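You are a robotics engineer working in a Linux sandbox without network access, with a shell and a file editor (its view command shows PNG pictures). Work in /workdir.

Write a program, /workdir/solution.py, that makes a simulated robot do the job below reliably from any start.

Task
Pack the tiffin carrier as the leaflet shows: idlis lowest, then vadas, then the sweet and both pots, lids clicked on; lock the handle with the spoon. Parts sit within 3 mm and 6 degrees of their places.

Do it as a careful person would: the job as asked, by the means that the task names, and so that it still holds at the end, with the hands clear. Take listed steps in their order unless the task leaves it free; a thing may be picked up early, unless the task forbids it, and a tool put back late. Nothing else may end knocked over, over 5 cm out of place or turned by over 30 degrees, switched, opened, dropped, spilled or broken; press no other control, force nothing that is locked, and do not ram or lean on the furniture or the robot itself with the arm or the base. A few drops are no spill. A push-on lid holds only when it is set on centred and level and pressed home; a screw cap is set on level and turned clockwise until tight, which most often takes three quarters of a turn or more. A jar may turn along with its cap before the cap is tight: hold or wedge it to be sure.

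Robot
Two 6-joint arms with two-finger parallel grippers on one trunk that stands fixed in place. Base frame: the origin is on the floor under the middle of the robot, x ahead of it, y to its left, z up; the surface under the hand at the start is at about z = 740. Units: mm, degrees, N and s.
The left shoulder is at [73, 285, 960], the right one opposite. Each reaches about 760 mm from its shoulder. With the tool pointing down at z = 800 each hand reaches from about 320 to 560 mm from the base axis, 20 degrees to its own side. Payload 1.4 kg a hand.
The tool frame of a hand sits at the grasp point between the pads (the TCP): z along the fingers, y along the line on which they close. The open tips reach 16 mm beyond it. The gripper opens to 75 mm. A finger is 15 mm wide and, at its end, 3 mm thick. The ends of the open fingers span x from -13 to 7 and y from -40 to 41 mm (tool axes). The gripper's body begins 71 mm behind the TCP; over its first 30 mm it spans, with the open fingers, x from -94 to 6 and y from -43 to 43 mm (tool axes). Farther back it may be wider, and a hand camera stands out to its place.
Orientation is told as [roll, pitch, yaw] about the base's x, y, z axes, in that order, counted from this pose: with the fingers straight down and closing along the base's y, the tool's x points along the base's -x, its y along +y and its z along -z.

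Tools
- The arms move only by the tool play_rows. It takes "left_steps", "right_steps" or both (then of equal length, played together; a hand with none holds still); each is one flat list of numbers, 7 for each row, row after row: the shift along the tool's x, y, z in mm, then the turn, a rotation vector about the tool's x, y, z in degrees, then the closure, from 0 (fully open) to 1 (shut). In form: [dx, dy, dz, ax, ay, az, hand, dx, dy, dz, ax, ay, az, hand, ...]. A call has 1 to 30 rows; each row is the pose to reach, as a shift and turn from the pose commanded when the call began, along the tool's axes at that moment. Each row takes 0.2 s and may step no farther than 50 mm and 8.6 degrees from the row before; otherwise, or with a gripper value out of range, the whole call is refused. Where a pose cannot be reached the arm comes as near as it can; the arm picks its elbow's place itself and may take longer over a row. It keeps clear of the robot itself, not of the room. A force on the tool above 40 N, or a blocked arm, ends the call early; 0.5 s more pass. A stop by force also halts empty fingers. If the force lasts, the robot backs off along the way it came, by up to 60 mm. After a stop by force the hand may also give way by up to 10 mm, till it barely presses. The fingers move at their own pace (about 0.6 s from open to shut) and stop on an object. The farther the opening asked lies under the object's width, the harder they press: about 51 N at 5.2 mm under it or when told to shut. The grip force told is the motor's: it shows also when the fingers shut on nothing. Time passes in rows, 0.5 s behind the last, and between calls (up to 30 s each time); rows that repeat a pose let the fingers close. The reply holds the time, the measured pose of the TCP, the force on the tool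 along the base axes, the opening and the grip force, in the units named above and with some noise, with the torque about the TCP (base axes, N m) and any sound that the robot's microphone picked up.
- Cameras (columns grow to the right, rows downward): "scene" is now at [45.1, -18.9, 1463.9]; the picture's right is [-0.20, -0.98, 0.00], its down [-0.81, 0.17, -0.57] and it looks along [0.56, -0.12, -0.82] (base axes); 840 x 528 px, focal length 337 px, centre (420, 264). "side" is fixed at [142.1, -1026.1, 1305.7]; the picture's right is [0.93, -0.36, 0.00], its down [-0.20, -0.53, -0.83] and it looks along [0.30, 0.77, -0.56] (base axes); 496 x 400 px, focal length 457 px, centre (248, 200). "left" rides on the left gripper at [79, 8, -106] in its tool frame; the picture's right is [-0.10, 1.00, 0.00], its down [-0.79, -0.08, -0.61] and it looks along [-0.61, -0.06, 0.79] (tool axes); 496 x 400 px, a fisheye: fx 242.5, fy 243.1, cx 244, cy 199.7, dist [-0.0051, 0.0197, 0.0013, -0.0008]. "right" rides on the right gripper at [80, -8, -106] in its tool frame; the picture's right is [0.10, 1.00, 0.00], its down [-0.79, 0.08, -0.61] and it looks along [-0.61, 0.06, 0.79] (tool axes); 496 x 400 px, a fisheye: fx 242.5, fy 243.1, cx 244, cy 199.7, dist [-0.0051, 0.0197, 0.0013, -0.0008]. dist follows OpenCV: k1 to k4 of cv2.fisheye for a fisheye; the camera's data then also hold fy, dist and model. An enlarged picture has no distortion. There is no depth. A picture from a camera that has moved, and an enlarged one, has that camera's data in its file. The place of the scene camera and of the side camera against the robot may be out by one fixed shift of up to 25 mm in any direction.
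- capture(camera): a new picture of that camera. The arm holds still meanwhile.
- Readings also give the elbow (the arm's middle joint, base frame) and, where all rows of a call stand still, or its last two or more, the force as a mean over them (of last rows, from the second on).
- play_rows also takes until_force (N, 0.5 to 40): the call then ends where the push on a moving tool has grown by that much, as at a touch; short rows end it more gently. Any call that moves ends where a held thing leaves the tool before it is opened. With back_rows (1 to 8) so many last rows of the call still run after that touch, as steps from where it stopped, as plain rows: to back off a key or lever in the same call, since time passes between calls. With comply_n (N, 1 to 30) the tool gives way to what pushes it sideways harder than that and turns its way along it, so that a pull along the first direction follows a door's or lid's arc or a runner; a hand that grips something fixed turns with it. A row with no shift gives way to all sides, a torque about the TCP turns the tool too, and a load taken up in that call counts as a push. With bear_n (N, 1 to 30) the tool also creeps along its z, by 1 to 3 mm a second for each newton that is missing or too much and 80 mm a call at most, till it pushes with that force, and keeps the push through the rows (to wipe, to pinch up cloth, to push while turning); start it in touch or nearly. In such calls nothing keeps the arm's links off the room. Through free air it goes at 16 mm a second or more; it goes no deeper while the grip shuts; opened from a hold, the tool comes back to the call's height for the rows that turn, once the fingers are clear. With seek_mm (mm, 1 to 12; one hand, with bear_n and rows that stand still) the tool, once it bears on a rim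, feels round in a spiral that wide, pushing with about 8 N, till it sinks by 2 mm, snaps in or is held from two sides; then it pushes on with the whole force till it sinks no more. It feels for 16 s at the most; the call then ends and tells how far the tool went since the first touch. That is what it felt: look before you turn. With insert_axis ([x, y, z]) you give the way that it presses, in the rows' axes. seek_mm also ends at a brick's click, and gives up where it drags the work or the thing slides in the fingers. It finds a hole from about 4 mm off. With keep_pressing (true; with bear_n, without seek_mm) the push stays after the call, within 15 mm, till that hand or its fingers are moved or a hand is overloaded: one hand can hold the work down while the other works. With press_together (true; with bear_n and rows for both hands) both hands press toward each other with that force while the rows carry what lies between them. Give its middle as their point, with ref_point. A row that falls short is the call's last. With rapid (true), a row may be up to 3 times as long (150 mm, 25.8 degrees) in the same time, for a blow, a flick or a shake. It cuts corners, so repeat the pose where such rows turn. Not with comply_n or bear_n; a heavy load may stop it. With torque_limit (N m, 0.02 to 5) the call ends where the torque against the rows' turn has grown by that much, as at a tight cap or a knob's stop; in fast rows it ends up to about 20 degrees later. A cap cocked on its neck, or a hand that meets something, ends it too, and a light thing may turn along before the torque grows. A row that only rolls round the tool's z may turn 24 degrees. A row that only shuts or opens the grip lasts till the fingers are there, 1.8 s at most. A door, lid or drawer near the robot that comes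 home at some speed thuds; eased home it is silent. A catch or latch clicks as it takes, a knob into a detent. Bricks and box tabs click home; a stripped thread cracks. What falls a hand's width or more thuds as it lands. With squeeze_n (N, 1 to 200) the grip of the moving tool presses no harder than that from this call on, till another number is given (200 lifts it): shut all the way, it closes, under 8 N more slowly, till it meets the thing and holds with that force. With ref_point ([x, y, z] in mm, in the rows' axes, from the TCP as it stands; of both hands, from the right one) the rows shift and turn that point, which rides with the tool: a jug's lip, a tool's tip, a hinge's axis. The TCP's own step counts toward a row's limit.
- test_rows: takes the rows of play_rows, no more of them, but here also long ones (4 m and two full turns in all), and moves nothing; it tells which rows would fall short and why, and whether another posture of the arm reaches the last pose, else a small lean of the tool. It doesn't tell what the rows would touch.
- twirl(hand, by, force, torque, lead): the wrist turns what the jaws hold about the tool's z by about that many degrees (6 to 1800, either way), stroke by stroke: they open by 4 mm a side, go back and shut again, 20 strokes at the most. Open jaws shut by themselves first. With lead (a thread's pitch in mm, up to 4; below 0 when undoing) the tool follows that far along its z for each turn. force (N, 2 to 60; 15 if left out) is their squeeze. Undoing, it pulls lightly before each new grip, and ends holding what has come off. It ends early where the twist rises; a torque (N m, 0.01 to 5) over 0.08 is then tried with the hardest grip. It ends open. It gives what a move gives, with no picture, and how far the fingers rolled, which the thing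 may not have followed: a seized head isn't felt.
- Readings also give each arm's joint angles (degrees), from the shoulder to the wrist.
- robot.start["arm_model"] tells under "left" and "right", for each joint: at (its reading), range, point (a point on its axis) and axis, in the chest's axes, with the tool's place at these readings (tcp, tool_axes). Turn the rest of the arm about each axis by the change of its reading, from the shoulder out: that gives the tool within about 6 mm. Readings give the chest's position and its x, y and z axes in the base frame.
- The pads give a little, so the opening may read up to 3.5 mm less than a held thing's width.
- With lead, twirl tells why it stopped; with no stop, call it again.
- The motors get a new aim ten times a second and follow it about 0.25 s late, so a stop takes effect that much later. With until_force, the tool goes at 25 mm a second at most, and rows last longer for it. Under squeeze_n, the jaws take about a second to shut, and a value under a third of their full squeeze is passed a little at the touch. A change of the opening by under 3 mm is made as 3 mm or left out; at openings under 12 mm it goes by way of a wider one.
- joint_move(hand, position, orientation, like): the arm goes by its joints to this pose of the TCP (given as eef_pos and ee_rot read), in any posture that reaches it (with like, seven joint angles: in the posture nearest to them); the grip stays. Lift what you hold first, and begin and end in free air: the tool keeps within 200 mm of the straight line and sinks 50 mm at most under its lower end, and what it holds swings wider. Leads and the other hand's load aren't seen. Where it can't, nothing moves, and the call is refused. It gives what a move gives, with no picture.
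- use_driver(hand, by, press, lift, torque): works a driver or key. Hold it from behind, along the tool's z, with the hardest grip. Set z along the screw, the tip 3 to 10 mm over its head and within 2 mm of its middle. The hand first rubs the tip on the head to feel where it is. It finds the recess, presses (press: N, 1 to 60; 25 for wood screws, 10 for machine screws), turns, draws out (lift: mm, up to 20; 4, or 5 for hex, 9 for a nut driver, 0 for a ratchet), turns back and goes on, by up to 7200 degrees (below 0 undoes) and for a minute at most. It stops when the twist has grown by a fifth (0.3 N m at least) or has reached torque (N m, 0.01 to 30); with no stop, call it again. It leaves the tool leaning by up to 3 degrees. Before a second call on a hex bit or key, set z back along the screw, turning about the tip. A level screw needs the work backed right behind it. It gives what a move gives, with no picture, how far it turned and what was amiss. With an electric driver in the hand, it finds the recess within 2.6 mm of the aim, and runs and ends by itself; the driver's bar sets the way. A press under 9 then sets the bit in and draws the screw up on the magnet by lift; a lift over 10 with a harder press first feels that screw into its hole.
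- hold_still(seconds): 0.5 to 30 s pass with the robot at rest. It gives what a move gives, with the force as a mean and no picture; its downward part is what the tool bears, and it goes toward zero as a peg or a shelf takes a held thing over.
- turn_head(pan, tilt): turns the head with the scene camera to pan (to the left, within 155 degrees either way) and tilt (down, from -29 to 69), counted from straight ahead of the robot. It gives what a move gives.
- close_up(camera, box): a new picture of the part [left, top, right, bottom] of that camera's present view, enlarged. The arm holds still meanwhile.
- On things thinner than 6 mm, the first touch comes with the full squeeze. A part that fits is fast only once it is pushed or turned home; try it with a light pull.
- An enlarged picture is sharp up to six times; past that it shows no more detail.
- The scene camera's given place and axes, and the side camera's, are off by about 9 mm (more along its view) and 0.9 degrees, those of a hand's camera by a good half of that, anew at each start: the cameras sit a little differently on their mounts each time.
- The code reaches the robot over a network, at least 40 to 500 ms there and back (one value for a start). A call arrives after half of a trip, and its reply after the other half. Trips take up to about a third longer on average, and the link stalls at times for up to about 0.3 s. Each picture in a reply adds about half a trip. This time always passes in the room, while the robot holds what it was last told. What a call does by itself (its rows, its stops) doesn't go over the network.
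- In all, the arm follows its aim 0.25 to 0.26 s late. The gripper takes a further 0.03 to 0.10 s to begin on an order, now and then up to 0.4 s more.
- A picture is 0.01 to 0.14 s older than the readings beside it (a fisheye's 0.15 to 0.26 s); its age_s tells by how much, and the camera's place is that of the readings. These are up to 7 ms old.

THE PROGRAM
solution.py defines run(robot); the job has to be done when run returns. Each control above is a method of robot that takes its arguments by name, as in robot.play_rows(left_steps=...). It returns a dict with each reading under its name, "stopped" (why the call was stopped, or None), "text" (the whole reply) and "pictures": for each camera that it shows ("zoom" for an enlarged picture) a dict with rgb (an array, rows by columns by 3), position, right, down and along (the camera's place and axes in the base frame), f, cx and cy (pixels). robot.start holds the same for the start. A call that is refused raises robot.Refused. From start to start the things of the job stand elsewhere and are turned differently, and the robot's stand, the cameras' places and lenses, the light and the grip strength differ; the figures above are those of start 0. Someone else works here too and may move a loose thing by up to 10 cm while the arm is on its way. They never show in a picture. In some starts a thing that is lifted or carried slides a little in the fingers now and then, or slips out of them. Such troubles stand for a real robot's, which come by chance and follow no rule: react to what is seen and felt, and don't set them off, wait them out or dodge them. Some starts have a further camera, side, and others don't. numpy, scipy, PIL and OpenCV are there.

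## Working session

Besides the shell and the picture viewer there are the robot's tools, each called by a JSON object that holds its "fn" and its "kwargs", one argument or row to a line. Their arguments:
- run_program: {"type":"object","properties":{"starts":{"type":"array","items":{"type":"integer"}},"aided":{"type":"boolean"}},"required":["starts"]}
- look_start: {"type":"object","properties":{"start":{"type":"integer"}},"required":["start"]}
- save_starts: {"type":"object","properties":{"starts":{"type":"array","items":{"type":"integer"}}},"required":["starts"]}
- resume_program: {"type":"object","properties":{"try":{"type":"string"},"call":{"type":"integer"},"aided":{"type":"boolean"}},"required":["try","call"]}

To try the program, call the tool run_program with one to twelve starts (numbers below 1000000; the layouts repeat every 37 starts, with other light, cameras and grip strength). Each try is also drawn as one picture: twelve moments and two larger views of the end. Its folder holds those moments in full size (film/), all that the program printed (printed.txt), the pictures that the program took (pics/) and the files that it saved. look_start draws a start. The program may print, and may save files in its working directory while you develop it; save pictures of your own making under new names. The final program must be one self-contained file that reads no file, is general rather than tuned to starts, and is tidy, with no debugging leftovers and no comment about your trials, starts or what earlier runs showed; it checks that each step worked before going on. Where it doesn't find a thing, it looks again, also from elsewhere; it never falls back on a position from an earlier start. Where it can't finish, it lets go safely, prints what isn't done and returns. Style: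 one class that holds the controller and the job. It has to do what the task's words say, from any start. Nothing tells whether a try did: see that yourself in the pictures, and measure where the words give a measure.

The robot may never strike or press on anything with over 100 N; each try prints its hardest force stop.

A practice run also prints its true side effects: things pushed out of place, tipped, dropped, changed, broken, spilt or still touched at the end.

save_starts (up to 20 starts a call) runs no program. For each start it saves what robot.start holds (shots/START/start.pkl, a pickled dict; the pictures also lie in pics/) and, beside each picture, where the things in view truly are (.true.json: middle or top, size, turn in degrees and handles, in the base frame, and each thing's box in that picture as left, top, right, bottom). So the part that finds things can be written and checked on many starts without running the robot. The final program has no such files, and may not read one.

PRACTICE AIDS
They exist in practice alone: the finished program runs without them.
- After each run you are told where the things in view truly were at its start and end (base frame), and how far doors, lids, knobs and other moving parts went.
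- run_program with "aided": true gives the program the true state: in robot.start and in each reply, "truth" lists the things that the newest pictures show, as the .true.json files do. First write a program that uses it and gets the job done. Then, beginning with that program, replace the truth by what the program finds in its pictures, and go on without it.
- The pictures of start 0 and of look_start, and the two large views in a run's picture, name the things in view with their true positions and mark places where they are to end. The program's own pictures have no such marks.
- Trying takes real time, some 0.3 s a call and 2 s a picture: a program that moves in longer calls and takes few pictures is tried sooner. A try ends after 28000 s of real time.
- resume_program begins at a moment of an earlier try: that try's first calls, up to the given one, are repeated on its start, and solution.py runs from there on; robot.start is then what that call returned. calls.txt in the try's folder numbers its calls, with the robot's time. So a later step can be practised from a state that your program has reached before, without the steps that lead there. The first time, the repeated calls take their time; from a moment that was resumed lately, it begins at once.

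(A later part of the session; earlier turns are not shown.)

```bash
cd /workdir; cat src/i_carry.py
```

```text
    # ------------------------------------------------------------ choosing grips and places

    def hover(self, thing, grip):
        """How far above a grip the fingertips are well clear of the thing."""
        return min(thing.shape.height, 60 + grip[2, 3]) - moved(grip, [0, 0, 15])[2] + 24

    def opening(self, thing):
        """How wide the fingers go round a thing; in a tin there is little room."""
        return thing.shape.width + 7 if thing.parent is not None and thing.shape.pinch else thing.shape.opening

    def best_of(self, hand, thing, grip, poses, points, rises, gap):
        """Of these poses of a thing, the one in which a grip has most room: that room and the pose."""
        best = (-5.0, None)
        for T in sorted(poses, key=lambda T: abs(wrap(heading(-(T @ grip)[:, 0]) - heading(T[:3, 3] - SHOULDER[hand])))):
            own = moved(T, thing.shape.skin[::3]) if thing.shape.height > 45 else None
            room = self.room_along(hand, [raised(T @ grip, rises[0])], gap, points, own, best[0])
            if room > best[0]:
                room = min(room, self.room_along(hand, [raised(T @ grip, rise) for rise in rises[1:]], gap, points,
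                                                 None, best[0]))
            if room > best[0]:
                best = (room, T)
            if room > 14:
                break
        return best

    def ways_to_take(self, thing, ways, at=None):
        """Rates hands and grips for a thing as it lies, or as it would lie at another pose."""
        at = thing.pose if at is None else at
        points, rated = self.things_skin([thing], at[:3, 3]), []
        for way in ways:
            rise = self.hover(thing, way.grip)
            room, T = self.best_of(way.hand, thing, way.grip, [at @ S for S in turns_of(thing.shape)],
                                   points, (0, rise, rise / 2), self.opening(thing))
            if T is not None:
                rated.append(SimpleNamespace(**{**vars(way), "take_room": room, "symmetry": inverse(at) @ T}))
        return rated

    def ways_to_put(self, thing, ways, place, rise):
        """Rates hands and grips for setting a thing down at a place, coming from this high above; the best first."""
        points, rated = self.things_skin([thing], place[:3, 3]), []
        for way in ways:
            room, T = self.best_of(way.hand, thing, way.grip, [place @ S for S in turns_of(thing.shape)],
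                                   points, (0, rise, rise / 3, 2 * rise / 3), thing.shape.width + 6)
            if T is not None:
                rated.append(SimpleNamespace(**{**vars(way), "put_room": room, "place": T}))
        return sorted(rated, key=lambda way: -way.put_room)

    def tuned(self, thing, way, rise):
        """Searches round a way of setting down a round thing for the turn, lean and pad point with most room."""
        pinch, place, points = thing.shape.pinch, way.place, self.things_skin([thing], way.place[:3, 3])
        here = np.r_[0, to_polar(way.grip)[4:], 0]
        low, high = [-40, -10, -pinch.side, -pinch.play], [40, 50, pinch.side, pinch.play]
        for scale in (1, 1, 1, 0.5, 0.5):
            for trial in np.unique(np.clip(here + scale * np.array(list(product(
                    (-5, 0, 5), (-4, 0, 4), (-2, 0, 2), (-2, 0, 2)))), low, high), axis=0):
                T, grip = place @ pose(yaw=trial[0]), pinch.grip(*trial[1:])
                room = self.room_along(way.hand, [raised(T @ grip, rise * share) for share in (0, 1, 0.33, 0.67)],
                                       thing.shape.width + 6, points, floor=way.put_room + 0.1)
                if room > way.put_room + 0.1:
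                    here, way = trial, SimpleNamespace(hand=way.hand, grip=grip, place=T, put_room=room)
        return way

    @staticmethod
    def merit(way):
        """Room counts most; then an upright hand, whose camera sees more."""
        return (min(way.take_room, 8) + min(way.put_room, 12) + 0.1 * min(way.take_room, way.put_room, 20)
                - 0.03 * abs(lean(way.grip) - 160))

    @staticmethod
    def all_ways(grips, hands=HANDS):
        return [SimpleNamespace(hand=hand, grip=grip) for hand in hands for grip in grips]

    def keep_free(self):
        """Circles on the table that must stay free round the frame: its own, and that of the leaning hand."""
        spot = self.frame_place
        return [] if spot is None else [(spot[:3, 3], 66.0), (moved(spot, [0, -135, 0]), 35.0)]

    def spots(self, thing):
        """Free places on the table for a thing, those with most room round them and nearest to it first."""
        shape, options = thing.shape, []
        space = self.view.space([other for other in self.things if other is not thing and other not in self.disregarded])
        spine = np.outer(np.linspace(-1, 1, 7), [shape.footprint[:, 0].max() - shape.breadth, 0, 0])
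        zones = [] if thing is self.frame else self.keep_free() + self.reserved
        for x, y in product(range(240, 660, 20), range(-600, 440, 20)):
            for yaw in range(0, shape.period or 1, 30) if space([x, y])[0] > shape.breadth + 14 else ():
                T = pose((x, y, TABLE), yaw=yaw)
                room = min([space(moved(T, spine)).min()] + [
                    np.linalg.norm((moved(T, spine) - centre)[:, :2], axis=1).min() - radius
                    for centre, radius in zones]) - shape.breadth
                if room > 14:
                    options.append((min(room, 45) - 0.08 * np.linalg.norm(T[:3, 3] - thing.position), T))
        return [T for _, T in sorted(options, key=lambda option: -option[0])]

    def way_to_table(self, thing, ways, wanted=()):
        """One of these ways, with a free spot for the thing from which one of the wanted ways can take it; or None.

        Where the fingers reach below the thing, it is let go that much above the table.
        """
        drop = np.clip(0.6 - max(moved(way.grip, gripper_corners(thing.shape.width))[:, 2].min() for way in ways), 0, 15)
        for spot in self.spots(thing):
            if wanted and not any(way.take_room > 8 for way in self.ways_to_take(thing, wanted[:4], spot)):
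                continue
            way = max(self.ways_to_put(thing, ways, raised(spot, drop), 40), key=self.merit, default=None)
            if way is not None and way.put_room > 8:
                return way
        return None

    def clear_spot(self, thing, ways, wanted):
        """Moves as few small things as need be, so that there is such a spot."""
        small = [other for other in self.loose("pot", "cap", "laddoo", "handle") if other is not thing]
        self.disregarded |= set(small)
        way = self.way_to_table(thing, ways, wanted)
        for other in small if way else ():
            self.disregarded.remove(other)
            despite = self.way_to_table(thing, ways, wanted)
            if despite is None:
                self.disregarded.add(other)
            way = despite or way
        in_way = [other for other in small if other in self.disregarded]
        self.disregarded -= set(small)
        if way is None:
            raise Trouble(f"no free spot for the {thing.kind}")
        self.reserved = [(way.place[:3, 3], thing.shape.radius + 25)]
        try:
            for other in in_way:
                self.move_aside(other)
        finally:
            self.reserved = []

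    def move_aside(self, thing, wanted=()):
        """Moves a thing to a free spot, from which one of the wanted ways can take it."""
        ways = sorted(self.ways_to_take(thing, self.all_ways(thing.shape.grips)), key=lambda way: -way.take_room)
        if not ways or ways[0].take_room < 3:
            self.pull_nearer(thing)
            return
        ways = [way for way in ways if way.take_room >= min(10, 0.7 * ways[0].take_room)]
        ways = ways[::1 + len(ways) // 10]
        way = self.way_to_table(thing, ways, wanted)
        if way is None and self.reserved:
            raise Trouble(f"no free spot for the {thing.kind}")
        if way is None:
            self.clear_spot(thing, ways, wanted)
        elif self.take(thing, way):
            self.put_on_table(way.hand, way.place)

    def fetch(self, thing, place, rise, hands=HANDS, grips=None):
        """Takes a thing up in a grip that suits its place, by way of the table if need be.

        Returns the hand, and the turn against its place with which the thing is to be set down.
        """
        tried = []
        for _ in range(7):
            spot = place()
            ways = self.ways_to_put(thing, self.all_ways(grips or thing.shape.grips, hands), spot, rise)
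            if ways and thing.shape.pinch and ways[0].put_room < 9:
                firsts = ways[:2] + [way for way in ways[2:] if way.hand != ways[0].hand][:2] + ways[2:8:3]
                ways = sorted(ways + [self.tuned(thing, way, rise) for way in firsts], key=lambda way: -way.put_room)
            if not ways or ways[0].put_room < 1:
                raise Trouble(f"no grip suits the {thing.kind}'s place")
            ways = [way for way in ways if way.put_room >= min(9, 0.75 * ways[0].put_room)]
            tool = lambda way: thing.pose @ way.symmetry @ way.grip
            way = max(self.ways_to_take(thing, ways), default=None,
                      key=lambda way: self.merit(way) - 3 * sum(strayed(tool(way), T) < 8 for T in tried))
            if way is None or way.take_room < (3 if thing.parent is None else 1):
                self.move_aside(thing, ways)
                continue
            tried.append(tool(way))
            if self.take(thing, way):
                return way.hand, inverse(spot) @ way.place
        raise Trouble(f"could not take up the {thing.kind}")

    # ------------------------------------------------------------ taking and putting

    def shut_on(self, hand, thing):
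        """Shuts the fingers on a thing; returns whether they hold it."""
        arm, shape = self.arms[hand], thing.shape
        if shape.squeeze > SOFT:
            self.set_gap(hand, 0, squeeze_n=shape.squeeze)
            return shape.least_gap < arm.gap < shape.width + 5
        # A squeeze limit is passed at the touch; an opening just under the food's width is not.
        for under in np.arange(1.2, 8, 0.8):
            self.set_gap(hand, shape.width - under, squeeze_n=200)
            if self.reply[hand + "_finger_force"] > 1.6:
                return arm.gap < shape.width + 2
            self.set_gap(hand, shape.width + 3.5)
        return False

    def sure_of(self, hand, thing):
        """Looks whether a thing that the hand has come to is still there; if not, finds it anew."""
        if self.look_at(hand, thing, 0.3 if thing is self.confirmed else 0.42) or thing.parent is not None:
            return True
        self.find_again(thing)
        self.confirmed = thing
        return False

    def grasp(self, thing, way):
        """Grips a thing; returns False, knowing anew where it lies, if that did not work."""
        hand, arm = way.hand, self.arms[way.hand]
        self.make_way(hand)
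        self.world.rename(thing, way.symmetry)
        planned, rise = thing.pose @ way.grip, self.hover(thing, way.grip)
        goal = lambda height: raised(thing.pose @ way.grip, height)
        self.set_gap(hand, self.opening(thing))
        self.travel(hand, goal(rise))
        if not self.sure_of(hand, thing) or strayed(goal(0), planned) > 14 or not self.can_reach(hand, goal(0), goal(20)):
            return False
        self.reach(hand, goal(rise), within=6)
        if self.reach(hand, goal(20), within=2.5) < 6:
            self.look_at(hand, thing)
        if self.reach(hand, goal(20), within=4) > 6 or self.reach(hand, goal(0), 1.2 if thing.shape.pinch else 1.8, step=5) > 4.5:
            raise Trouble(f"something is in the way of the fingers at the {thing.kind}")
        if not self.shut_on(hand, thing):
            self.set_gap(hand, self.opening(thing))
            self.glide(hand, raised(arm.pose, rise))
            self.world.loosen(thing, [6, 6, 0.2, 0.1, 0.1, 6])
            return False
        self.world.attach(thing, arm)
        self.held[hand], self.grips[hand], self.bare_lead[hand] = thing, way.grip, self.lead[hand]
        self.world.loosen(thing, [1.2, 1.2, 0.6, 1.5, 1.5, 1.5])
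        self.world.constrain(arm, thing, way.grip, [self.FREE, 0.5] + [self.FREE] * 4)
        return True

    def take(self, thing, way):
        if not self.grasp(thing, way):
            return False
        self.lift_clear(way.hand)
        self.look_at_load(way.hand)
        return True

    def lift_clear(self, hand):
        """Draws the hand straight up; a load between the uprights until it is above what it was set on."""
        arm, load, height = self.arms[hand], self.held[hand], 30.0
        if load not in (None, self.frame) and np.linalg.norm((load.position - self.frame.position)[:2]) < 60:
            top = TABLE + UPRIGHT_TOP if load.shape.radius > 50 else self.tins[-1].position[2] + TIN_HEIGHT
            height = max(top + 15 - load.position[2], 5)
        self.glide(hand, raised(arm.pose, height), step=6)

    def look_at_load(self, hand):
        """Measures how a thing sits in the fingers, unless the camera has a tin's rim edge-on."""
        thing = self.held[hand]
        if thing.kind != "tin" or lean(thing.local) > 143:
            self.world.loosen(thing, [0.5] * 6)
            self.look_at(hand, thing)

    def tool_for(self, hand, place):
        """Where the tool has to be for its load to be at a place."""
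        return place @ inverse(self.held[hand].local)

    def release(self, hand, rise, extra=6.0):
        """Opens the fingers a little and draws the hand straight up."""
        arm, width = self.arms[hand], self.held[hand].shape.width
        self.let_go(hand)
        self.set_gap(hand, max(arm.gap, width) + extra)
        start = arm.pose
        self.play(hand, [raised(start, height) for height in np.r_[2:13:3, 18:rise:8, rise]])

    def put_on_table(self, hand, place):
        thing = self.held[hand]
        self.travel(hand, raised(self.tool_for(hand, place), 35))
        self.look_at_load(hand)
        self.reach(hand, raised(self.tool_for(hand, place), 7), within=2)
        self.glide(hand, raised(self.tool_for(hand, place), -2.5), step=2)
        self.release(hand, self.hover(thing, inverse(thing.local)), 14)
        self.world.loosen(thing, [2, 2, 3, 3, 3, 2])
        self.stand(thing)
        if not self.look_at(hand, thing):
            self.find_again(thing)

    def pull_nearer(self, thing):
        """Drags a thing that is too far to be gripped toward the nearer shoulder, with the shut fingers laid on it."""
        if thing.kind not in PULLS or thing.parent is not None:
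            raise Trouble(f"the {thing.kind} is out of reach")
        radius, height, overhang, press = PULLS[thing.kind]
        hand = min(HANDS, key=lambda hand: np.linalg.norm(thing.position - SHOULDER[hand]))
        outward, points = heading(thing.position - SHOULDER[hand]), self.things_skin([thing], thing.position)
        space, options = self.view.space([other for other in self.things if other is not thing]), []
        section = box((-5.4, 6.5), (-3, 3), (15 - overhang,))

        def touch(way, R):
            corners = section @ R.T
            return pose(thing.position + radius * way + height * UP - np.r_[corners[:, :2].mean(0), corners[:, 2].min()], R)

        for off, length in product(range(-45, 46, 15), (20, 35, 55, 80)):
            way = -along(outward + off)
            if space(thing.position + np.outer(np.linspace(10, length, 8), way)).min() < thing.shape.breadth + 5:
                continue
            for tilt, roll in product(range(40, 77, 4), (0, 90, -90)):
                R = aimed(outward, tilt) @ turn(2, roll)
                stroke = [shifted(touch(way, R), far * way + up * UP) for far in (0, length) for up in (35, 0)]
                room = self.room_along(hand, stroke, 0, points, floor=2)
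                if room > 2:
                    gain = min(length, 2 * thing.shape.radius - 10) * np.cos(off * DEG) - 0.1 * length
                    options.append((gain + 3 * min(room, 12) - 0.2 * abs(off) - 0.1 * abs(roll) - 0.1 * tilt, way, length, R))
        if not options:
            raise Trouble(f"the {thing.kind} is out of reach")
        _, way, length, R = max(options, key=lambda option: option[0])
        self.note("pull", thing.kind, hand, length, wrap(heading(-way) - outward), lean(pose(UP, R)), R[2, 1])
        self.make_way(hand)
        self.set_gap(hand, 0, squeeze_n=10)
        planned = touch(way, R)
        self.travel(hand, raised(planned, 35))
        if not self.sure_of(hand, thing) or strayed(touch(way, R), planned) > 14 or not self.can_reach(hand, touch(way, R)):
            return
        self.reach(hand, raised(touch(way, R), 10), within=2)
        start = raised(touch(way, R), -press)
        self.glide(hand, start, step=2)
        self.note("pull touch", self.arms[hand].position - touch(way, R)[:3, 3], self.reply[hand + "_wrist_force"])
        self.play(hand, [shifted(start, far * way) for far in np.arange(4, length + 1, 4)])
        self.note("pulled", self.arms[hand].position - touch(way, R)[:3, 3], self.reply[hand + "_wrist_force"])
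        self.glide(hand, raised(self.arms[hand].pose, 40), step=6)
        self.world.rename(thing, pose(inverse(thing.pose)[:3, :3] @ (length * way)))
        self.world.loosen(thing, [8, 8, 0, 0, 0, 6])
        if not self.look_at(hand, thing):
            self.find_again(thing)
```

```bash
cd /workdir; cat src/g_control.py
```

```text
# ---------------------------------------------------------------- the robot and its job

class Trouble(Exception):
    """A step did not work."""


def raised(T, height):
    return shifted(T, height * UP)


def strayed(A, B):
    """How far two poses are apart, in millimetres or degrees."""
    way = to_vector(inverse(A) @ B)
    return max(np.linalg.norm(way[:3]), np.linalg.norm(way[3:]))


def turns_of(shape):
    """The turns after which a shape looks the same."""
    return [pose(yaw=yaw) for yaw in np.arange(0, 360, shape.period or 10)]


class TiffinPacker:
    PARKED = {"left": [70, 255, 50, 0, 16, 0], "right": [-85, 255, 50, 0, 16, 0]}
    HEAD_POSES = ((-15, 55), (-38, 58), (8, 58))
    FREE, ROOMY, LIGHT, TRIES = 1e3, 19.0, 9.0, 5

    def __init__(self, robot):
        self.robot, self.world, self.things, self.disregarded = robot, Estimate(), [], set()
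        self.arms, self.cameras, self.lenses, self.mounts, self.command = {}, {}, {}, {}, {}
        self.held = dict.fromkeys(HANDS)
        self.closure = dict.fromkeys(HANDS, 0.0)
        self.lead, self.bare_lead, self.grips = dict.fromkeys(HANDS, np.zeros(6)), {}, {}
        self.fields = DistanceField(FINGER, 1.5), DistanceField(PALM + CAMERA_ARM, 3.0)
        self.reply, self.view, self.tins, self.reserved = robot.start, None, [], []
        self.frame = self.frame_place = self.current = self.fallen = self.confirmed = None
        self.snapped, self.adrift = False, set()
        for hand in HANDS:
            shoulder = self.world.add(Body(pose(SHOULDER[hand])), [10, 5, 5, 0.5, 0.8, 0.2])
            self.arms[hand] = self.world.add(Arm(shoulder), np.r_[Arm.OFFSET, Arm.PLAY])
            self.lenses[hand], self.command[hand] = robot.start["pictures"][hand], self.reading(hand)
            self.mounts[hand] = inverse(self.reading(hand)) @ camera_pose(self.lenses[hand])
            self.cameras[hand] = self.world.add(Body(self.mounts[hand], self.arms[hand]), [6, 6, 6, 0.45, 0.45, 0.45])
        self.cameras["scene"] = self.world.add(Body(np.eye(4)), np.ones(6))
        self.take_in(robot.start)

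    # ------------------------------------------------------------ moving

    def reading(self, hand):
        R = Rotation.from_euler("xyz", self.reply[hand + "_ee_rot"], degrees=True).as_matrix()
        return pose(self.reply[hand + "_eef_pos"], R @ TOOL_DOWN)

    def take_in(self, reply):
        self.reply = reply
        self.snapped |= "snap" in reply["text"]
        for hand, arm in self.arms.items():
            self.world.move_arm(arm, joints_for(shifted(self.reading(hand), -SHOULDER[hand])))
            arm.gap = reply[hand + "_finger_gap"]

    def joints(self, hand, T):
        """What the joints read when the tool truly is at T."""
        arm = self.arms[hand]
        return joints_for(inverse(arm.parent.pose) @ T) - arm.offsets

    def can_reach(self, hand, *poses):
        return all(joint_margin(self.joints(hand, T)) > -1.5 for T in poses)

    def play(self, hand, path, shake=False, **options):
        """Moves the tool through true poses, a row for each; returns whether it ran to the end.

        A dying shake at the end frees the joints from their friction. What the tool is then still
        short by is sag, and the command leads by that from there on.
        """
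        lead, aims = self.lead[hand], [self.command[hand]]
        joints = [self.joints(hand, pose(T[:3, 3] + lead[:3], from_vector(lead)[:3, :3] @ T[:3, :3])) for T in path]
        for q in joints + (list(joints[-1] + SHAKE) if shake else []):
            aim, last = shifted(arm_chain(np.clip(q, JOINT_LOW - OVERRUN, JOINT_HIGH + 3))[0], SHOULDER[hand]), aims[-1]
            count = steps_between(last, aim, 45, 8)
            aims += [blend(last, aim, (i + 1) / count) for i in range(count)]
        if not self.send(hand, aims[1:], options):
            return False
        if shake:
            T, arm = path[-1], self.arms[hand]
            short = np.r_[T[:3, 3] - arm.position, to_vector(T @ inverse(arm.pose))[3:]]
            self.lead[hand] = np.clip(lead + 0.6 * np.clip(short, -3, 3), -LEAD_LIMIT, LEAD_LIMIT)
        return True

    def send(self, hand, aims, options, alarms=0):
        """Plays commanded poses, as many in one call as it takes."""
        while aims:
            count = 30 if steps_between(self.command[hand], aims[:30][-1], self.FREE, 60) == 1 else 20
            rows = [np.r_[to_vector(inverse(self.command[hand]) @ aim), self.closure[hand]] for aim in aims[:count]]
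            self.take_in(self.robot.play_rows(**{hand + "_steps": np.ravel(rows).tolist()}, **options))
            stopped = self.reply["stopped"]
            if not stopped:
                self.command[hand] = aims[len(rows) - 1]
            elif "row's line" in stopped:
                line = [blend(A, B, share) for A, B in pairwise([self.command[hand]] + aims[:count])
                        for share in np.linspace(0, 1, 12)]
                self.command[hand] = min(line, key=lambda T: np.linalg.norm(T[:3, 3] - self.reply[hand + "_eef_pos"]))
            else:
                self.command[hand] = self.reading(hand)
            self.check_hold(hand)
            if stopped:
                self.adrift.add(hand)
                if "left the tool" not in stopped or alarms > 2:
                    return False
                nearest = np.argmin([strayed(self.command[hand], aim) for aim in aims[:count]])
                return self.send(hand, aims[nearest:], options, alarms + 1)
            aims = aims[count:]
        return True

    def anchor(self, hand):
        """After a stop the commanded pose is known only roughly; a joint move on the spot sets it outright."""
        here, reply = self.reading(hand), self.reply
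        self.adrift.discard(hand)
        try:
            self.take_in(self.robot.joint_move(hand=hand, position=reply[hand + "_eef_pos"], orientation=reply[hand + "_ee_rot"],
                                               like=reply[hand + "_joint angles"]))
        except self.robot.Refused as refusal:
            self.note("anchor refused", str(refusal))
        self.note("anchor", to_vector(inverse(here) @ self.command[hand]), to_vector(inverse(here) @ self.reading(hand)))
        self.command[hand] = here

    def check_hold(self, hand):
        thing = self.held[hand]
        if thing is not None and (self.arms[hand].gap < thing.shape.least_gap or self.reply[hand + "_finger_force"] < 0.6):
            self.let_go(hand)
            self.fallen = hand, thing
            raise Trouble(f"the {thing.kind} slipped out of the fingers")

    def glide(self, hand, T, step=12.0, **options):
        """Moves in a straight line, by so many millimetres a row."""
        start = self.arms[hand].pose
        count = steps_between(start, T, step, 4)
        return self.play(hand, [blend(start, T, (i + 1) / count) for i in range(count)], **options)

    def miss(self, hand, T):
        """How far the tool is from a pose, in millimetres and degrees; height counts less."""
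        arm = self.arms[hand]
        return np.linalg.norm(np.r_[(T[:3, 3] - arm.position) * [1, 1, 0.6], to_vector(inverse(arm.pose) @ T)[3:]])

    def reach(self, hand, T, within=1.0, step=8.0, tries=3):
        """Goes straight to a pose and comes to rest there; returns how far off it is in the end."""
        lead = self.lead[hand]
        for _ in range(tries):
            if self.miss(hand, T) < within or not self.glide(hand, T, step, shake=True):
                break
        if self.miss(hand, T) > max(within, 4):
            self.lead[hand] = lead
        return self.miss(hand, T)

    def feel(self, hand, T, step=5.0):
        """Goes straight to a pose, giving up at a firm touch; returns whether it got there."""
        for _ in range(3):
            miss = self.miss(hand, T)
            if miss < 4 or self.glide(hand, T, step, until_force=7):
                break
            if self.miss(hand, T) > miss - 2.5:
                return False
        return self.reach(hand, T, 2.5, tries=4) < 4.5

    def set_gap(self, hand, gap, **options):
        """Works the fingers while the arm's command stays as it is."""
        self.closure[hand] = float(np.clip(1 - gap / FULL_GAP, 0, 1))
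        self.send(hand, [self.command[hand]] * 2, options)

    def let_go(self, hand):
        thing, self.held[hand] = self.held[hand], None
        if thing is not None:
            self.world.attach(thing, None)
            self.lead[hand] = self.bare_lead[hand]

    # ------------------------------------------------------------ keeping clear

    def links(self, hand, q):
        """Balls that cover the forearm and the wrist: their middles and radii."""
        arm = self.arms[hand]
        _, (_, _, elbow, pitch, wrist, _), axes = arm_chain(q + arm.offsets)
        middles = np.vstack([np.linspace(elbow, pitch, 7), wrist, wrist + 65 * axes[4]])
        return moved(arm.parent.pose, middles), np.array([50] * 7 + [42, 45])

    def things_skin(self, without=(), near=None):
        """Points on the things that stand about."""
        points = np.vstack([np.zeros((0, 3))] + [
            moved(thing.pose, thing.shape.skin) for thing in self.things if thing not in without
            and thing not in self.held.values() and (thing not in self.disregarded or thing.kind == "tin")])
        return points if near is None else points[np.linalg.norm((points - near)[:, :2], axis=1) < 330]

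    def obstacles(self, hand):
        """Points on all that the hand must not touch, the other arm and its load included."""
        other = HANDS[hand == "left"]
        middles, radii = self.links(other, self.arms[other].read)
        load = self.held[other]
        return np.vstack([self.things_skin(), (middles[:, None] + radii[:, None, None] * BALL).reshape(-1, 3),
                          moved(self.arms[other].pose, GRIPPER_SKIN)] + ([moved(load.pose, load.shape.skin)] if load else []))

    def clearance(self, hand, T, gap, points, own=None, floor=-np.inf, slack=None):
        """The least room round the arm in mm, with nearness to a joint's stop and to the trunk counted in.

        own are points that only the fingers may touch. Stops early once the room is under floor.
        With slack, stops and trunk count only where they are reached, give or take that.
        """
        q = self.joints(hand, T)
        corners = moved(T, gripper_corners(gap))
        heights = corners[:, 2] - TABLE
        leeway = min(3 * (joint_margin(q) - 1), np.hypot(*(corners - SHOULDER[hand])[:, :2].T).min() - 100)
        room = min(leeway if slack is None else 10 * (leeway + slack), 30 * heights[:48].min(), heights[48:].min() - 2)
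        if room <= max(floor, 0):
            return room
        local = moved(inverse(T), points)
        room = min(room, self.fields[0].nearest(np.c_[local[:, 0], np.abs(local[:, 1]) - gap / 2, local[:, 2]]))
        if room <= floor:
            return room
        if own is not None:
            points, local = np.vstack([points, own]), np.vstack([local, moved(inverse(T), own)])
        middles, radii = self.links(hand, q)
        tall = points[points[:, 2] > (middles[:, 2] - radii).min() - 30][::2]
        return min(room, self.fields[1].nearest(local) - 1,
                   (cdist(middles, tall).min(1, initial=self.FREE) - radii).min())

    def room_along(self, hand, poses, gap, points, own=None, floor=-np.inf):
        room = np.inf
        for T in poses:
            room = min(room, self.clearance(hand, T, gap, points, own, floor))
            if room <= floor:
                break
        return room

    def room_for(self, hand):
        """A function that tells the room round a hand and its load at a pose."""
        arm, load, points = self.arms[hand], self.held[hand], self.obstacles(hand)
        tree, slack = cKDTree(points), 4 + max(0, -3 * (joint_margin(arm.read) - 1))

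        def room(T):
            free = self.clearance(hand, T, arm.gap, points, slack=slack)
            if load is None or free < 0:
                return free
            skin = moved(T @ load.local, load.shape.skin[::1 + len(load.shape.skin) // 200])
            return min(free, tree.query(skin, distance_upper_bound=40)[0].min() - 1, skin[:, 2].min() - TABLE)
        return room

    def way_out(self, hand, T, room):
        """The best straight way from a pose to one with room round it, as poses 10 mm apart."""
        level, first, options = np.array([1, 1, 0]), room(T), []
        backward = unit(T[:3, 0] * level), unit((SHOULDER[hand] - T[:3, 3]) * level)
        for way in [UP] + [unit(UP + share * back) for share in (0.35, 0.9, 2.5) for back in backward]:
            path, rooms = [T], [first]
            while len(path) < 22 and min(first, 0) - 1 < rooms[-1] < self.ROOMY:
                path.append(shifted(T, 10 * len(path) * way))
                rooms.append(room(path[-1]))
            count = np.argmax(rooms) + 1
            least = min(rooms[1:count] or [first])
            options.append((min(least, first, 12) + 0.4 * min(max(rooms), self.ROOMY) - 0.03 * count, path[:count]))
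            if rooms[-1] >= self.ROOMY and least > min(first, 12) - 1:
                break
        return max(options, key=lambda option: option[0])[1]

    def route(self, hand, ends, is_clear):
        """A short clear way between two poses, as poses about 20 mm or 5 degrees apart; None if there is none.

        It leads over poses above the ends, and over more and more that are drawn round the straight way.
        """
        shoulder, random = self.arms[hand].parent.position, np.random.default_rng(0)
        nodes = start, end = [to_polar(shifted(T, -shoulder)) for T in ends]
        place = lambda v: shifted(from_polar(v), shoulder)

        def leg(i, j):
            a, b = nodes[i], nodes[j]
            count = max(steps_between(from_polar(a), from_polar(b), 20, 5), int(np.abs(b - a)[[0, 3]].max() / 5))
            return [place(v) for v in np.linspace(a, b, count + 1)[1:]]

        @cache
        def is_open(i, j):
            poses = leg(i, j)
            return all(is_clear(T) for T in poses[1::3] + poses[::3] + poses[2::3])

        blocked = []
        for spread in (0, 0.5, 1, 1.5):
            trials = np.array([np.r_[v[:2], v[2] + rise, v[3:]] for v in (start, end) for rise in (40, 80, 130, 190)])
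            if spread:
                trials = start + np.outer(random.uniform(-0.4, 1.4, 90).clip(0, 1), end - start)
                trials += spread * random.normal(size=trials.shape) * [12, 70, 40, 15, 10, 8]
                trials[:, 2] += random.uniform(0, 1, len(trials)) * np.maximum(70 - trials[:, 2], 0)
            nodes = nodes + [v for v in trials if is_clear(place(v))]
            lengths = cdist(*[np.array(nodes) * [6, 1, 1, 3, 3, 3]] * 2) ** (1 + spread / 3) + 30
            for _ in range(120):
                lengths[tuple(np.array(blocked, int).reshape(-1, 2).T)] = np.inf
                total, onward = dijkstra(np.maximum(lengths, lengths.T), indices=1, return_predecessors=True)
                if np.isinf(total[0]):
                    break
                legs = [(0, onward[0])]
                while legs[-1][1] != 1:
                    legs.append((legs[-1][1], onward[legs[-1][1]]))
                shut = next((pair for pair in legs if not is_open(*pair)), None)
                if shut is None:
                    return [T for pair in legs for T in leg(*pair)]
                blocked.append(shut)
        return None

    def travel(self, hand, goal, enter=True):
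        """Goes to a pose by a way that keeps the hand and its load clear of everything.

        Tight places are left and entered slowly and in a straight line; without enter it stops before that.
        """
        arm, load, room = self.arms[hand], self.held[hand], self.room_for(hand)
        out, into = self.way_out(hand, arm.pose, room), self.way_out(hand, goal, room)[::-1]

        def lowest(T):
            return min(T[2, 3] - 15, np.inf if load is None else (T @ load.local)[2, 3]) - TABLE

        def is_clear(share, T):
            away = np.linalg.norm(ends[:, :3] - T[:3, 3], axis=1)
            return (lowest(T) > share * min(62, (ends[:, 4] - 3 + 0.4 * away).min())
                    and room(T) > share * min(22, (0.7 * ends[:, 3] + 0.1 * away).min()))

        ends = np.array([np.r_[T[:3, 3], room(T), lowest(T)] for T in (out[-1], into[0])])
        for share in (1, 0.6, 0.3):
            middle = self.route(hand, (out[-1], into[0]), partial(is_clear, share))
            if middle is not None:
                break
        else:
            raise Trouble(f"no clear way for the {hand} arm")
        if hand in self.adrift:
            self.play(hand, out[1:] + out[-1:], shake=True)
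            self.anchor(hand)
            out = out[-1:]
        path = out[1:] + [blend(out[-1], middle[0], 0.4)] + middle[:-1] + [blend(([out[-1]] + middle)[-2], into[0], 0.6)]
        if not self.play(hand, path + into[:1] + (into if enter else into[:1])):
            raise Trouble(f"the {hand} arm was stopped on its way: {self.reply['stopped']}")

    def park(self, hand):
        parked = shifted(from_polar(self.PARKED[hand]), SHOULDER[hand])
        if self.miss(hand, parked) > 45:
            self.travel(hand, parked)

    def make_way(self, hand):
        """Takes the other arm out of this one's room."""
        self.park(HANDS[hand == "left"])
```

```bash
cd /workdir; cat src/h_look.py
```

```text
    # ------------------------------------------------------------ looking

    def picture(self, camera, centre=None, half=0.0):
        """A picture for which the camera stood still."""
        for _ in range(3):
            lens = self.snapshot(camera, centre, half)
            if camera not in HANDS or np.abs(to_vector(inverse(camera_pose(lens)) @ self.reading(camera) @ self.mounts[camera])
                                             / [4, 4, 4, 0.45, 0.45, 0.45]).max() < 1:
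                break
            self.note("moving", camera)
            self.send(camera, [self.command[camera]] * 2, {})
        return smoothed(lens)

    def snapshot(self, camera, centre, half):
        """A whole picture, or one enlarged to half millimetres round a point."""
        if centre is None:
            return self.robot.capture(camera=camera)["pictures"][camera]
        whole, point = self.lenses[camera], moved(inverse(self.cameras[camera].pose), centre)
        size = np.array(whole["rgb"].shape[1::-1], float)
        reach = np.clip(half * whole["f"] / np.linalg.norm(point), size[1] / 12, 0.36 * size[1])
        reach = reach * np.array([size[0] / size[1] if camera == "scene" else 1, 1])
        middle = np.clip(project(whole, point)[0], reach + 1, size - reach - 1)
        return self.robot.close_up(camera=camera, box=np.r_[middle - reach, middle + reach].tolist())["pictures"]["zoom"]

    def screens(self, camera):
        """The solids that can hide things, in a camera's axes."""
        into = inverse(self.cameras[camera].pose)
        planes = [moved_planes(into @ arm.pose, gripper_planes(arm.gap)) for arm in self.arms.values()]
        planes += [moved_planes(into @ thing.pose, thing.shape.planes) for thing in self.things
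                   if thing not in self.disregarded and np.linalg.norm(thing.position - self.cameras[camera].position) < (
                       2000 if camera == "scene" else 520)]
        return np.concatenate(planes)

    def measure(self, camera, lens, body, shape, screens, least=0.42):
        """Matches one shape in a picture and takes in the result, if it is convincing.

        Where a thing fits poorly, tries whether it has been nudged or has slid in the fingers.
        """
        eye = self.cameras[camera]

        def attempt():
            fit = match(lens, shape, inverse(eye.pose) @ body.pose, self.world.spread(body, eye), screens)
            return fit if fit and fit.line.share > 0.22 and fit.score > least and fit.surprise < 36 else None

        best = attempt()
        if body.kind and (best is None or best.score < 0.62 or best.surprise > 14):
            known = self.world.covariance.copy()
            slide = 2.5 if body.parent in self.tins else 6
            self.world.loosen(self.frame if body in self.tins else body,
                              [5, 5, 4, 4, 4, 5] if body in self.held.values() else [slide, slide, 0.2, 0.1, 0.1, 5])
            wider = attempt()
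            if wider and wider.score > (max(best.score + 0.08 * (best.surprise < 14), 0.5) if best else 0.55):
                best = wider
            else:
                self.world.covariance = known
        if best:
            self.world.update(body, eye, best.change, best.information)
        return best

    def look(self, camera, things, centre=None, half=0.0):
        """Takes a picture and measures these things in it, in turn; returns those that were found."""
        lens, screens = self.picture(camera, centre, half), self.screens(camera)
        return [thing for thing in things if self.measure(camera, lens, thing, thing.shape, screens)]

    def look_at(self, camera, thing, least=0.42):
        """Looks closely at one thing; returns whether it is there."""
        middle = moved(thing.pose, 0.5 * thing.shape.height * UP)
        doubt = np.sqrt(np.trace(self.world.spread(thing, self.cameras[camera])[:3, :3]))
        half = np.hypot(thing.shape.radius, 0.5 * thing.shape.height) + 22 + 2 * doubt
        lens, screens = self.picture(camera, middle, half), self.screens(camera)
        if not self.measure(camera, lens, thing, thing.shape, screens, least):
            return False
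        if thing.shape.spun and thing.parent is None:
            yaw, gain = best_turn(lens, thing.shape, inverse(self.cameras[camera].pose) @ thing.pose)
            if abs(yaw) > 5 and gain > 0.06:
                self.world.rename(thing, pose(yaw=yaw))
                self.world.loosen(thing, [2, 2, 0, 0, 0, 3])
                self.measure(camera, lens, thing, thing.shape, screens)
        return True

    def loose(self, *kinds):
        """The things of these kinds that are not yet packed."""
        return [thing for thing in self.things if thing.kind in kinds and thing.parent is None]

    def rest_on(self, thing, support, height, within=0.3):
        """Takes in that a thing stands level at this height on the table (None) or on another thing."""
        local = thing.pose if support is None else inverse(support.pose) @ thing.pose
        self.world.constrain(thing, support, pose(np.r_[local[:2, 3], height], yaw=heading(local[:, 0])),
                             [self.FREE, self.FREE, within, within / 2, within / 2, self.FREE])

    def turn_head(self, pan, tilt):
        self.take_in(self.robot.turn_head(pan=pan, tilt=tilt))
        self.lenses["scene"] = self.picture("scene")
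        self.world.put(self.cameras["scene"], camera_pose(self.lenses["scene"]), [14, 14, 14, 0.8, 0.8, 0.8])

    def sightings(self, kinds):
        """Finds things of these kinds on the table, each place once, the surest first: kind, pose, picture."""
        eye = self.cameras["scene"].pose
        self.view = PlanView(self.picture("scene"), eye)
        zooms, trials = [], []
        for kind in kinds:
            shape = SHAPES[kind]
            spare = 5 - shape.count if kind in ("tin", "lid", "frame") else 3 * (kind in ("handle", "spoon"))
            for score, T in self.view.candidates(shape.mark, shape.count + spare):
                if not shape.grips:
                    trials.append((2 + score, kind, T, None))
                    continue
                T = raised(T, {"spoon": 11, "idli": 4, "vada": 4}.get(kind, 0))
                middle = moved(T, shape.mark.height * UP)
                zoom = next((lens for at, lens in zooms if np.linalg.norm(project(lens, moved(inverse(eye), middle))
                                                                        - at) < 120), None)
                if zoom is None:
                    zoom = self.picture("scene", middle, 200)
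                    zooms.append((project(zoom, moved(inverse(eye), middle)), zoom))
                fit, T = recognise(zoom, eye, shape, T)
                if fit > 0.4 and not (self.tins and np.linalg.norm((T[:3, 3] - self.frame.position)[:2]) < 75):
                    trials.append((fit + 0.3 * score, kind, T, zoom))
        found = []
        for _, kind, T, zoom in sorted(trials, key=lambda trial: -trial[0]):
            room = SHAPES[kind].count - sum(thing.kind == kind and thing.parent is not None for thing in self.things)
            sight = unit(T[:3, 3] + SHAPES[kind].mark.height * UP - eye[:3, 3])
            if sum(kind == other[0] for other in found) < room and all(
                    np.linalg.norm(sight - other[3]) > 0.025 or not (zoom and other[2]) for other in found):
                found.append((kind, T, zoom, sight))
        return [each[:3] for each in found]

    def survey(self, kinds):
        """Brings the list of things up to date with the head camera; returns the things it saw."""
        for hand in HANDS:
            self.park(hand)
        eye, seen = self.cameras["scene"], []
        sightings = self.sightings(kinds)
        apart = lambda thing, T: np.linalg.norm((thing.position - T[:3, 3])[:2])
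        for kind, T, zoom in sorted(sightings, key=lambda s: min((apart(t, s[1]) for t in self.loose(s[0])), default=0)):
            known = [thing for thing in self.loose(kind) if thing not in seen]
            thing = min(known, key=lambda thing: apart(thing, T), default=None)
            if thing is None:
                thing = self.world.add(Body(T, kind=kind), np.ones(6))
                self.things.append(thing)
            seen.append(thing)
            if known and zoom is None:
                continue
            self.world.put(thing, inverse(eye.pose) @ T, [8, 8, 8, 2, 2, 3], eye)
            self.world.attach(thing, None)
            self.stand(thing)
            if zoom is not None:
                self.measure("scene", zoom, thing, thing.shape, ())
        return seen

    def stand(self, thing):
        """Takes in at what height a loose thing stands: on the table, on the tray or on the spoon's rest."""
        height = 0.0
        for below in self.loose("tray", "rest"):
            local = moved(inverse(below.pose), thing.position)
            if below is not thing and (np.abs(local[:2]) < below.shape.footprint[:, :2].max(0)).all():
                height = {"tray": 4.0, "rest": 11.0}[below.kind]
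        if thing.kind == "spoon" and not self.loose("rest"):
            height = 11.0
        self.rest_on(thing, None, TABLE + height, 0.6 if height else 0.25)

    def find_all(self):
        """Finds every thing of the job, from other places of the head if need be."""
        kinds = sorted((kind for kind, shape in SHAPES.items() if shape.count), key=lambda kind: bool(SHAPES[kind].grips))
        for pan, tilt in self.HEAD_POSES:
            self.turn_head(pan, tilt)
            self.survey(kinds)
            missing = [kind for kind in kinds if len(self.loose(kind)) < SHAPES[kind].count]
            if not missing:
                self.frame = self.loose("frame")[0]
                rest = self.world.add(Body(self.loose("spoon")[0].pose @ pose((17, 0, -11)), kind="rest"), np.zeros(6))
                self.things.append(rest)
                return
        raise Trouble("did not find: " + ", ".join(missing))

    def find_again(self, thing):
        alike = ("tin", "lid") if self.tins else ("tin", "lid", "frame")
        kinds = alike if thing.kind in alike else (thing.kind,)
        for attempt, (pan, tilt) in enumerate(self.HEAD_POSES):
            if attempt:
                self.turn_head(pan, tilt)
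            if thing in self.survey(kinds):
                return
        raise Trouble(f"lost the {thing.kind}")

    def find_stack(self):
        """Finds the frame with its tins again, should it have been moved."""
        for hand in HANDS:
            self.park(hand)
        top = ([self.tins[-1]] + [thing for thing in self.things if thing.kind == "lid" and thing.parent])[-1]
        for doubt in (0, 35):
            self.world.loosen(self.frame, [doubt, doubt, 0, 0, 0, 0])
            if self.look_at("scene", top) and self.look_at("scene", self.frame):
                return
        raise Trouble("lost the carrier")

    def viewpoint(self, hand, centre, ways, distances, avoid=np.zeros((0, 3))):
        """The tool pose with most room from which the camera sees a point along one of these ways."""
        points, mount, options = np.vstack([self.obstacles(hand), avoid]), self.cameras[hand].local, []
        azimuth = heading(centre - SHOULDER[hand])
        for way, distance, off_axis, yaw in product(ways, distances, (6, 18), range(-90, 91, 15)):
            sight, across = turn(1, -off_axis) @ UP, along(azimuth + yaw + 90)
            R = Rotation.align_vectors([unit(way), across], [sight, (0, 1, 0)], [np.inf, 1])[0].as_matrix()
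            T = pose(centre - distance * unit(way) - R @ mount[:3, 3], R)
            options.append((0.03 * abs(yaw) + 0.02 * distance + 0.01 * self.miss(hand, T), T))
        best, best_value = None, -np.inf
        for cost, T in sorted(options, key=lambda option: option[0]):
            room = min(self.clearance(hand, T, self.arms[hand].gap, points), 25) if 25 - cost > best_value else 0
            if room > 8 and room - cost > best_value:
                best, best_value = T, room - cost
        if best is None:
            raise Trouble(f"no place for the {hand} camera to look from")
        return best

    def calibrate(self, hand):
        """Learns how the camera sits on the hand and how far the joints are off their readings."""
        arm, inward = self.arms[hand], -20 if hand == "left" else 10
        self.make_way(hand)
        for i, (swing, yaw, tilt, side) in enumerate(((0, 0, 12, 0), (0, 55, 24, 0), (0, -55, 24, 0), (10, 0, 30, 20))):
            polar = [inward + swing, 340 + 2 * tilt, 35, yaw, tilt, side]
            self.travel(hand, shifted(from_polar(polar), SHOULDER[hand]))
            if i < 3:
                self.set_gap(hand, (18, 45, 72)[i])
                lens = self.picture(hand, moved(arm.pose, [-8, 0, -5]), 30 + 0.8 * arm.gap)
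                self.measure(hand, lens, arm, finger_outline(arm.gap), (), least=0.5)
            near = [thing for thing in self.things if thing.shape.grips
                    and np.linalg.norm(thing.position - self.cameras[hand].position) < 520]
            rank = {"tin": 0, "lid": 0, "cap": 1, "laddoo": 1, "frame": 1, "handle": 2}
            self.look(hand, sorted(near, key=lambda thing: rank.get(thing.kind, 3)))
```

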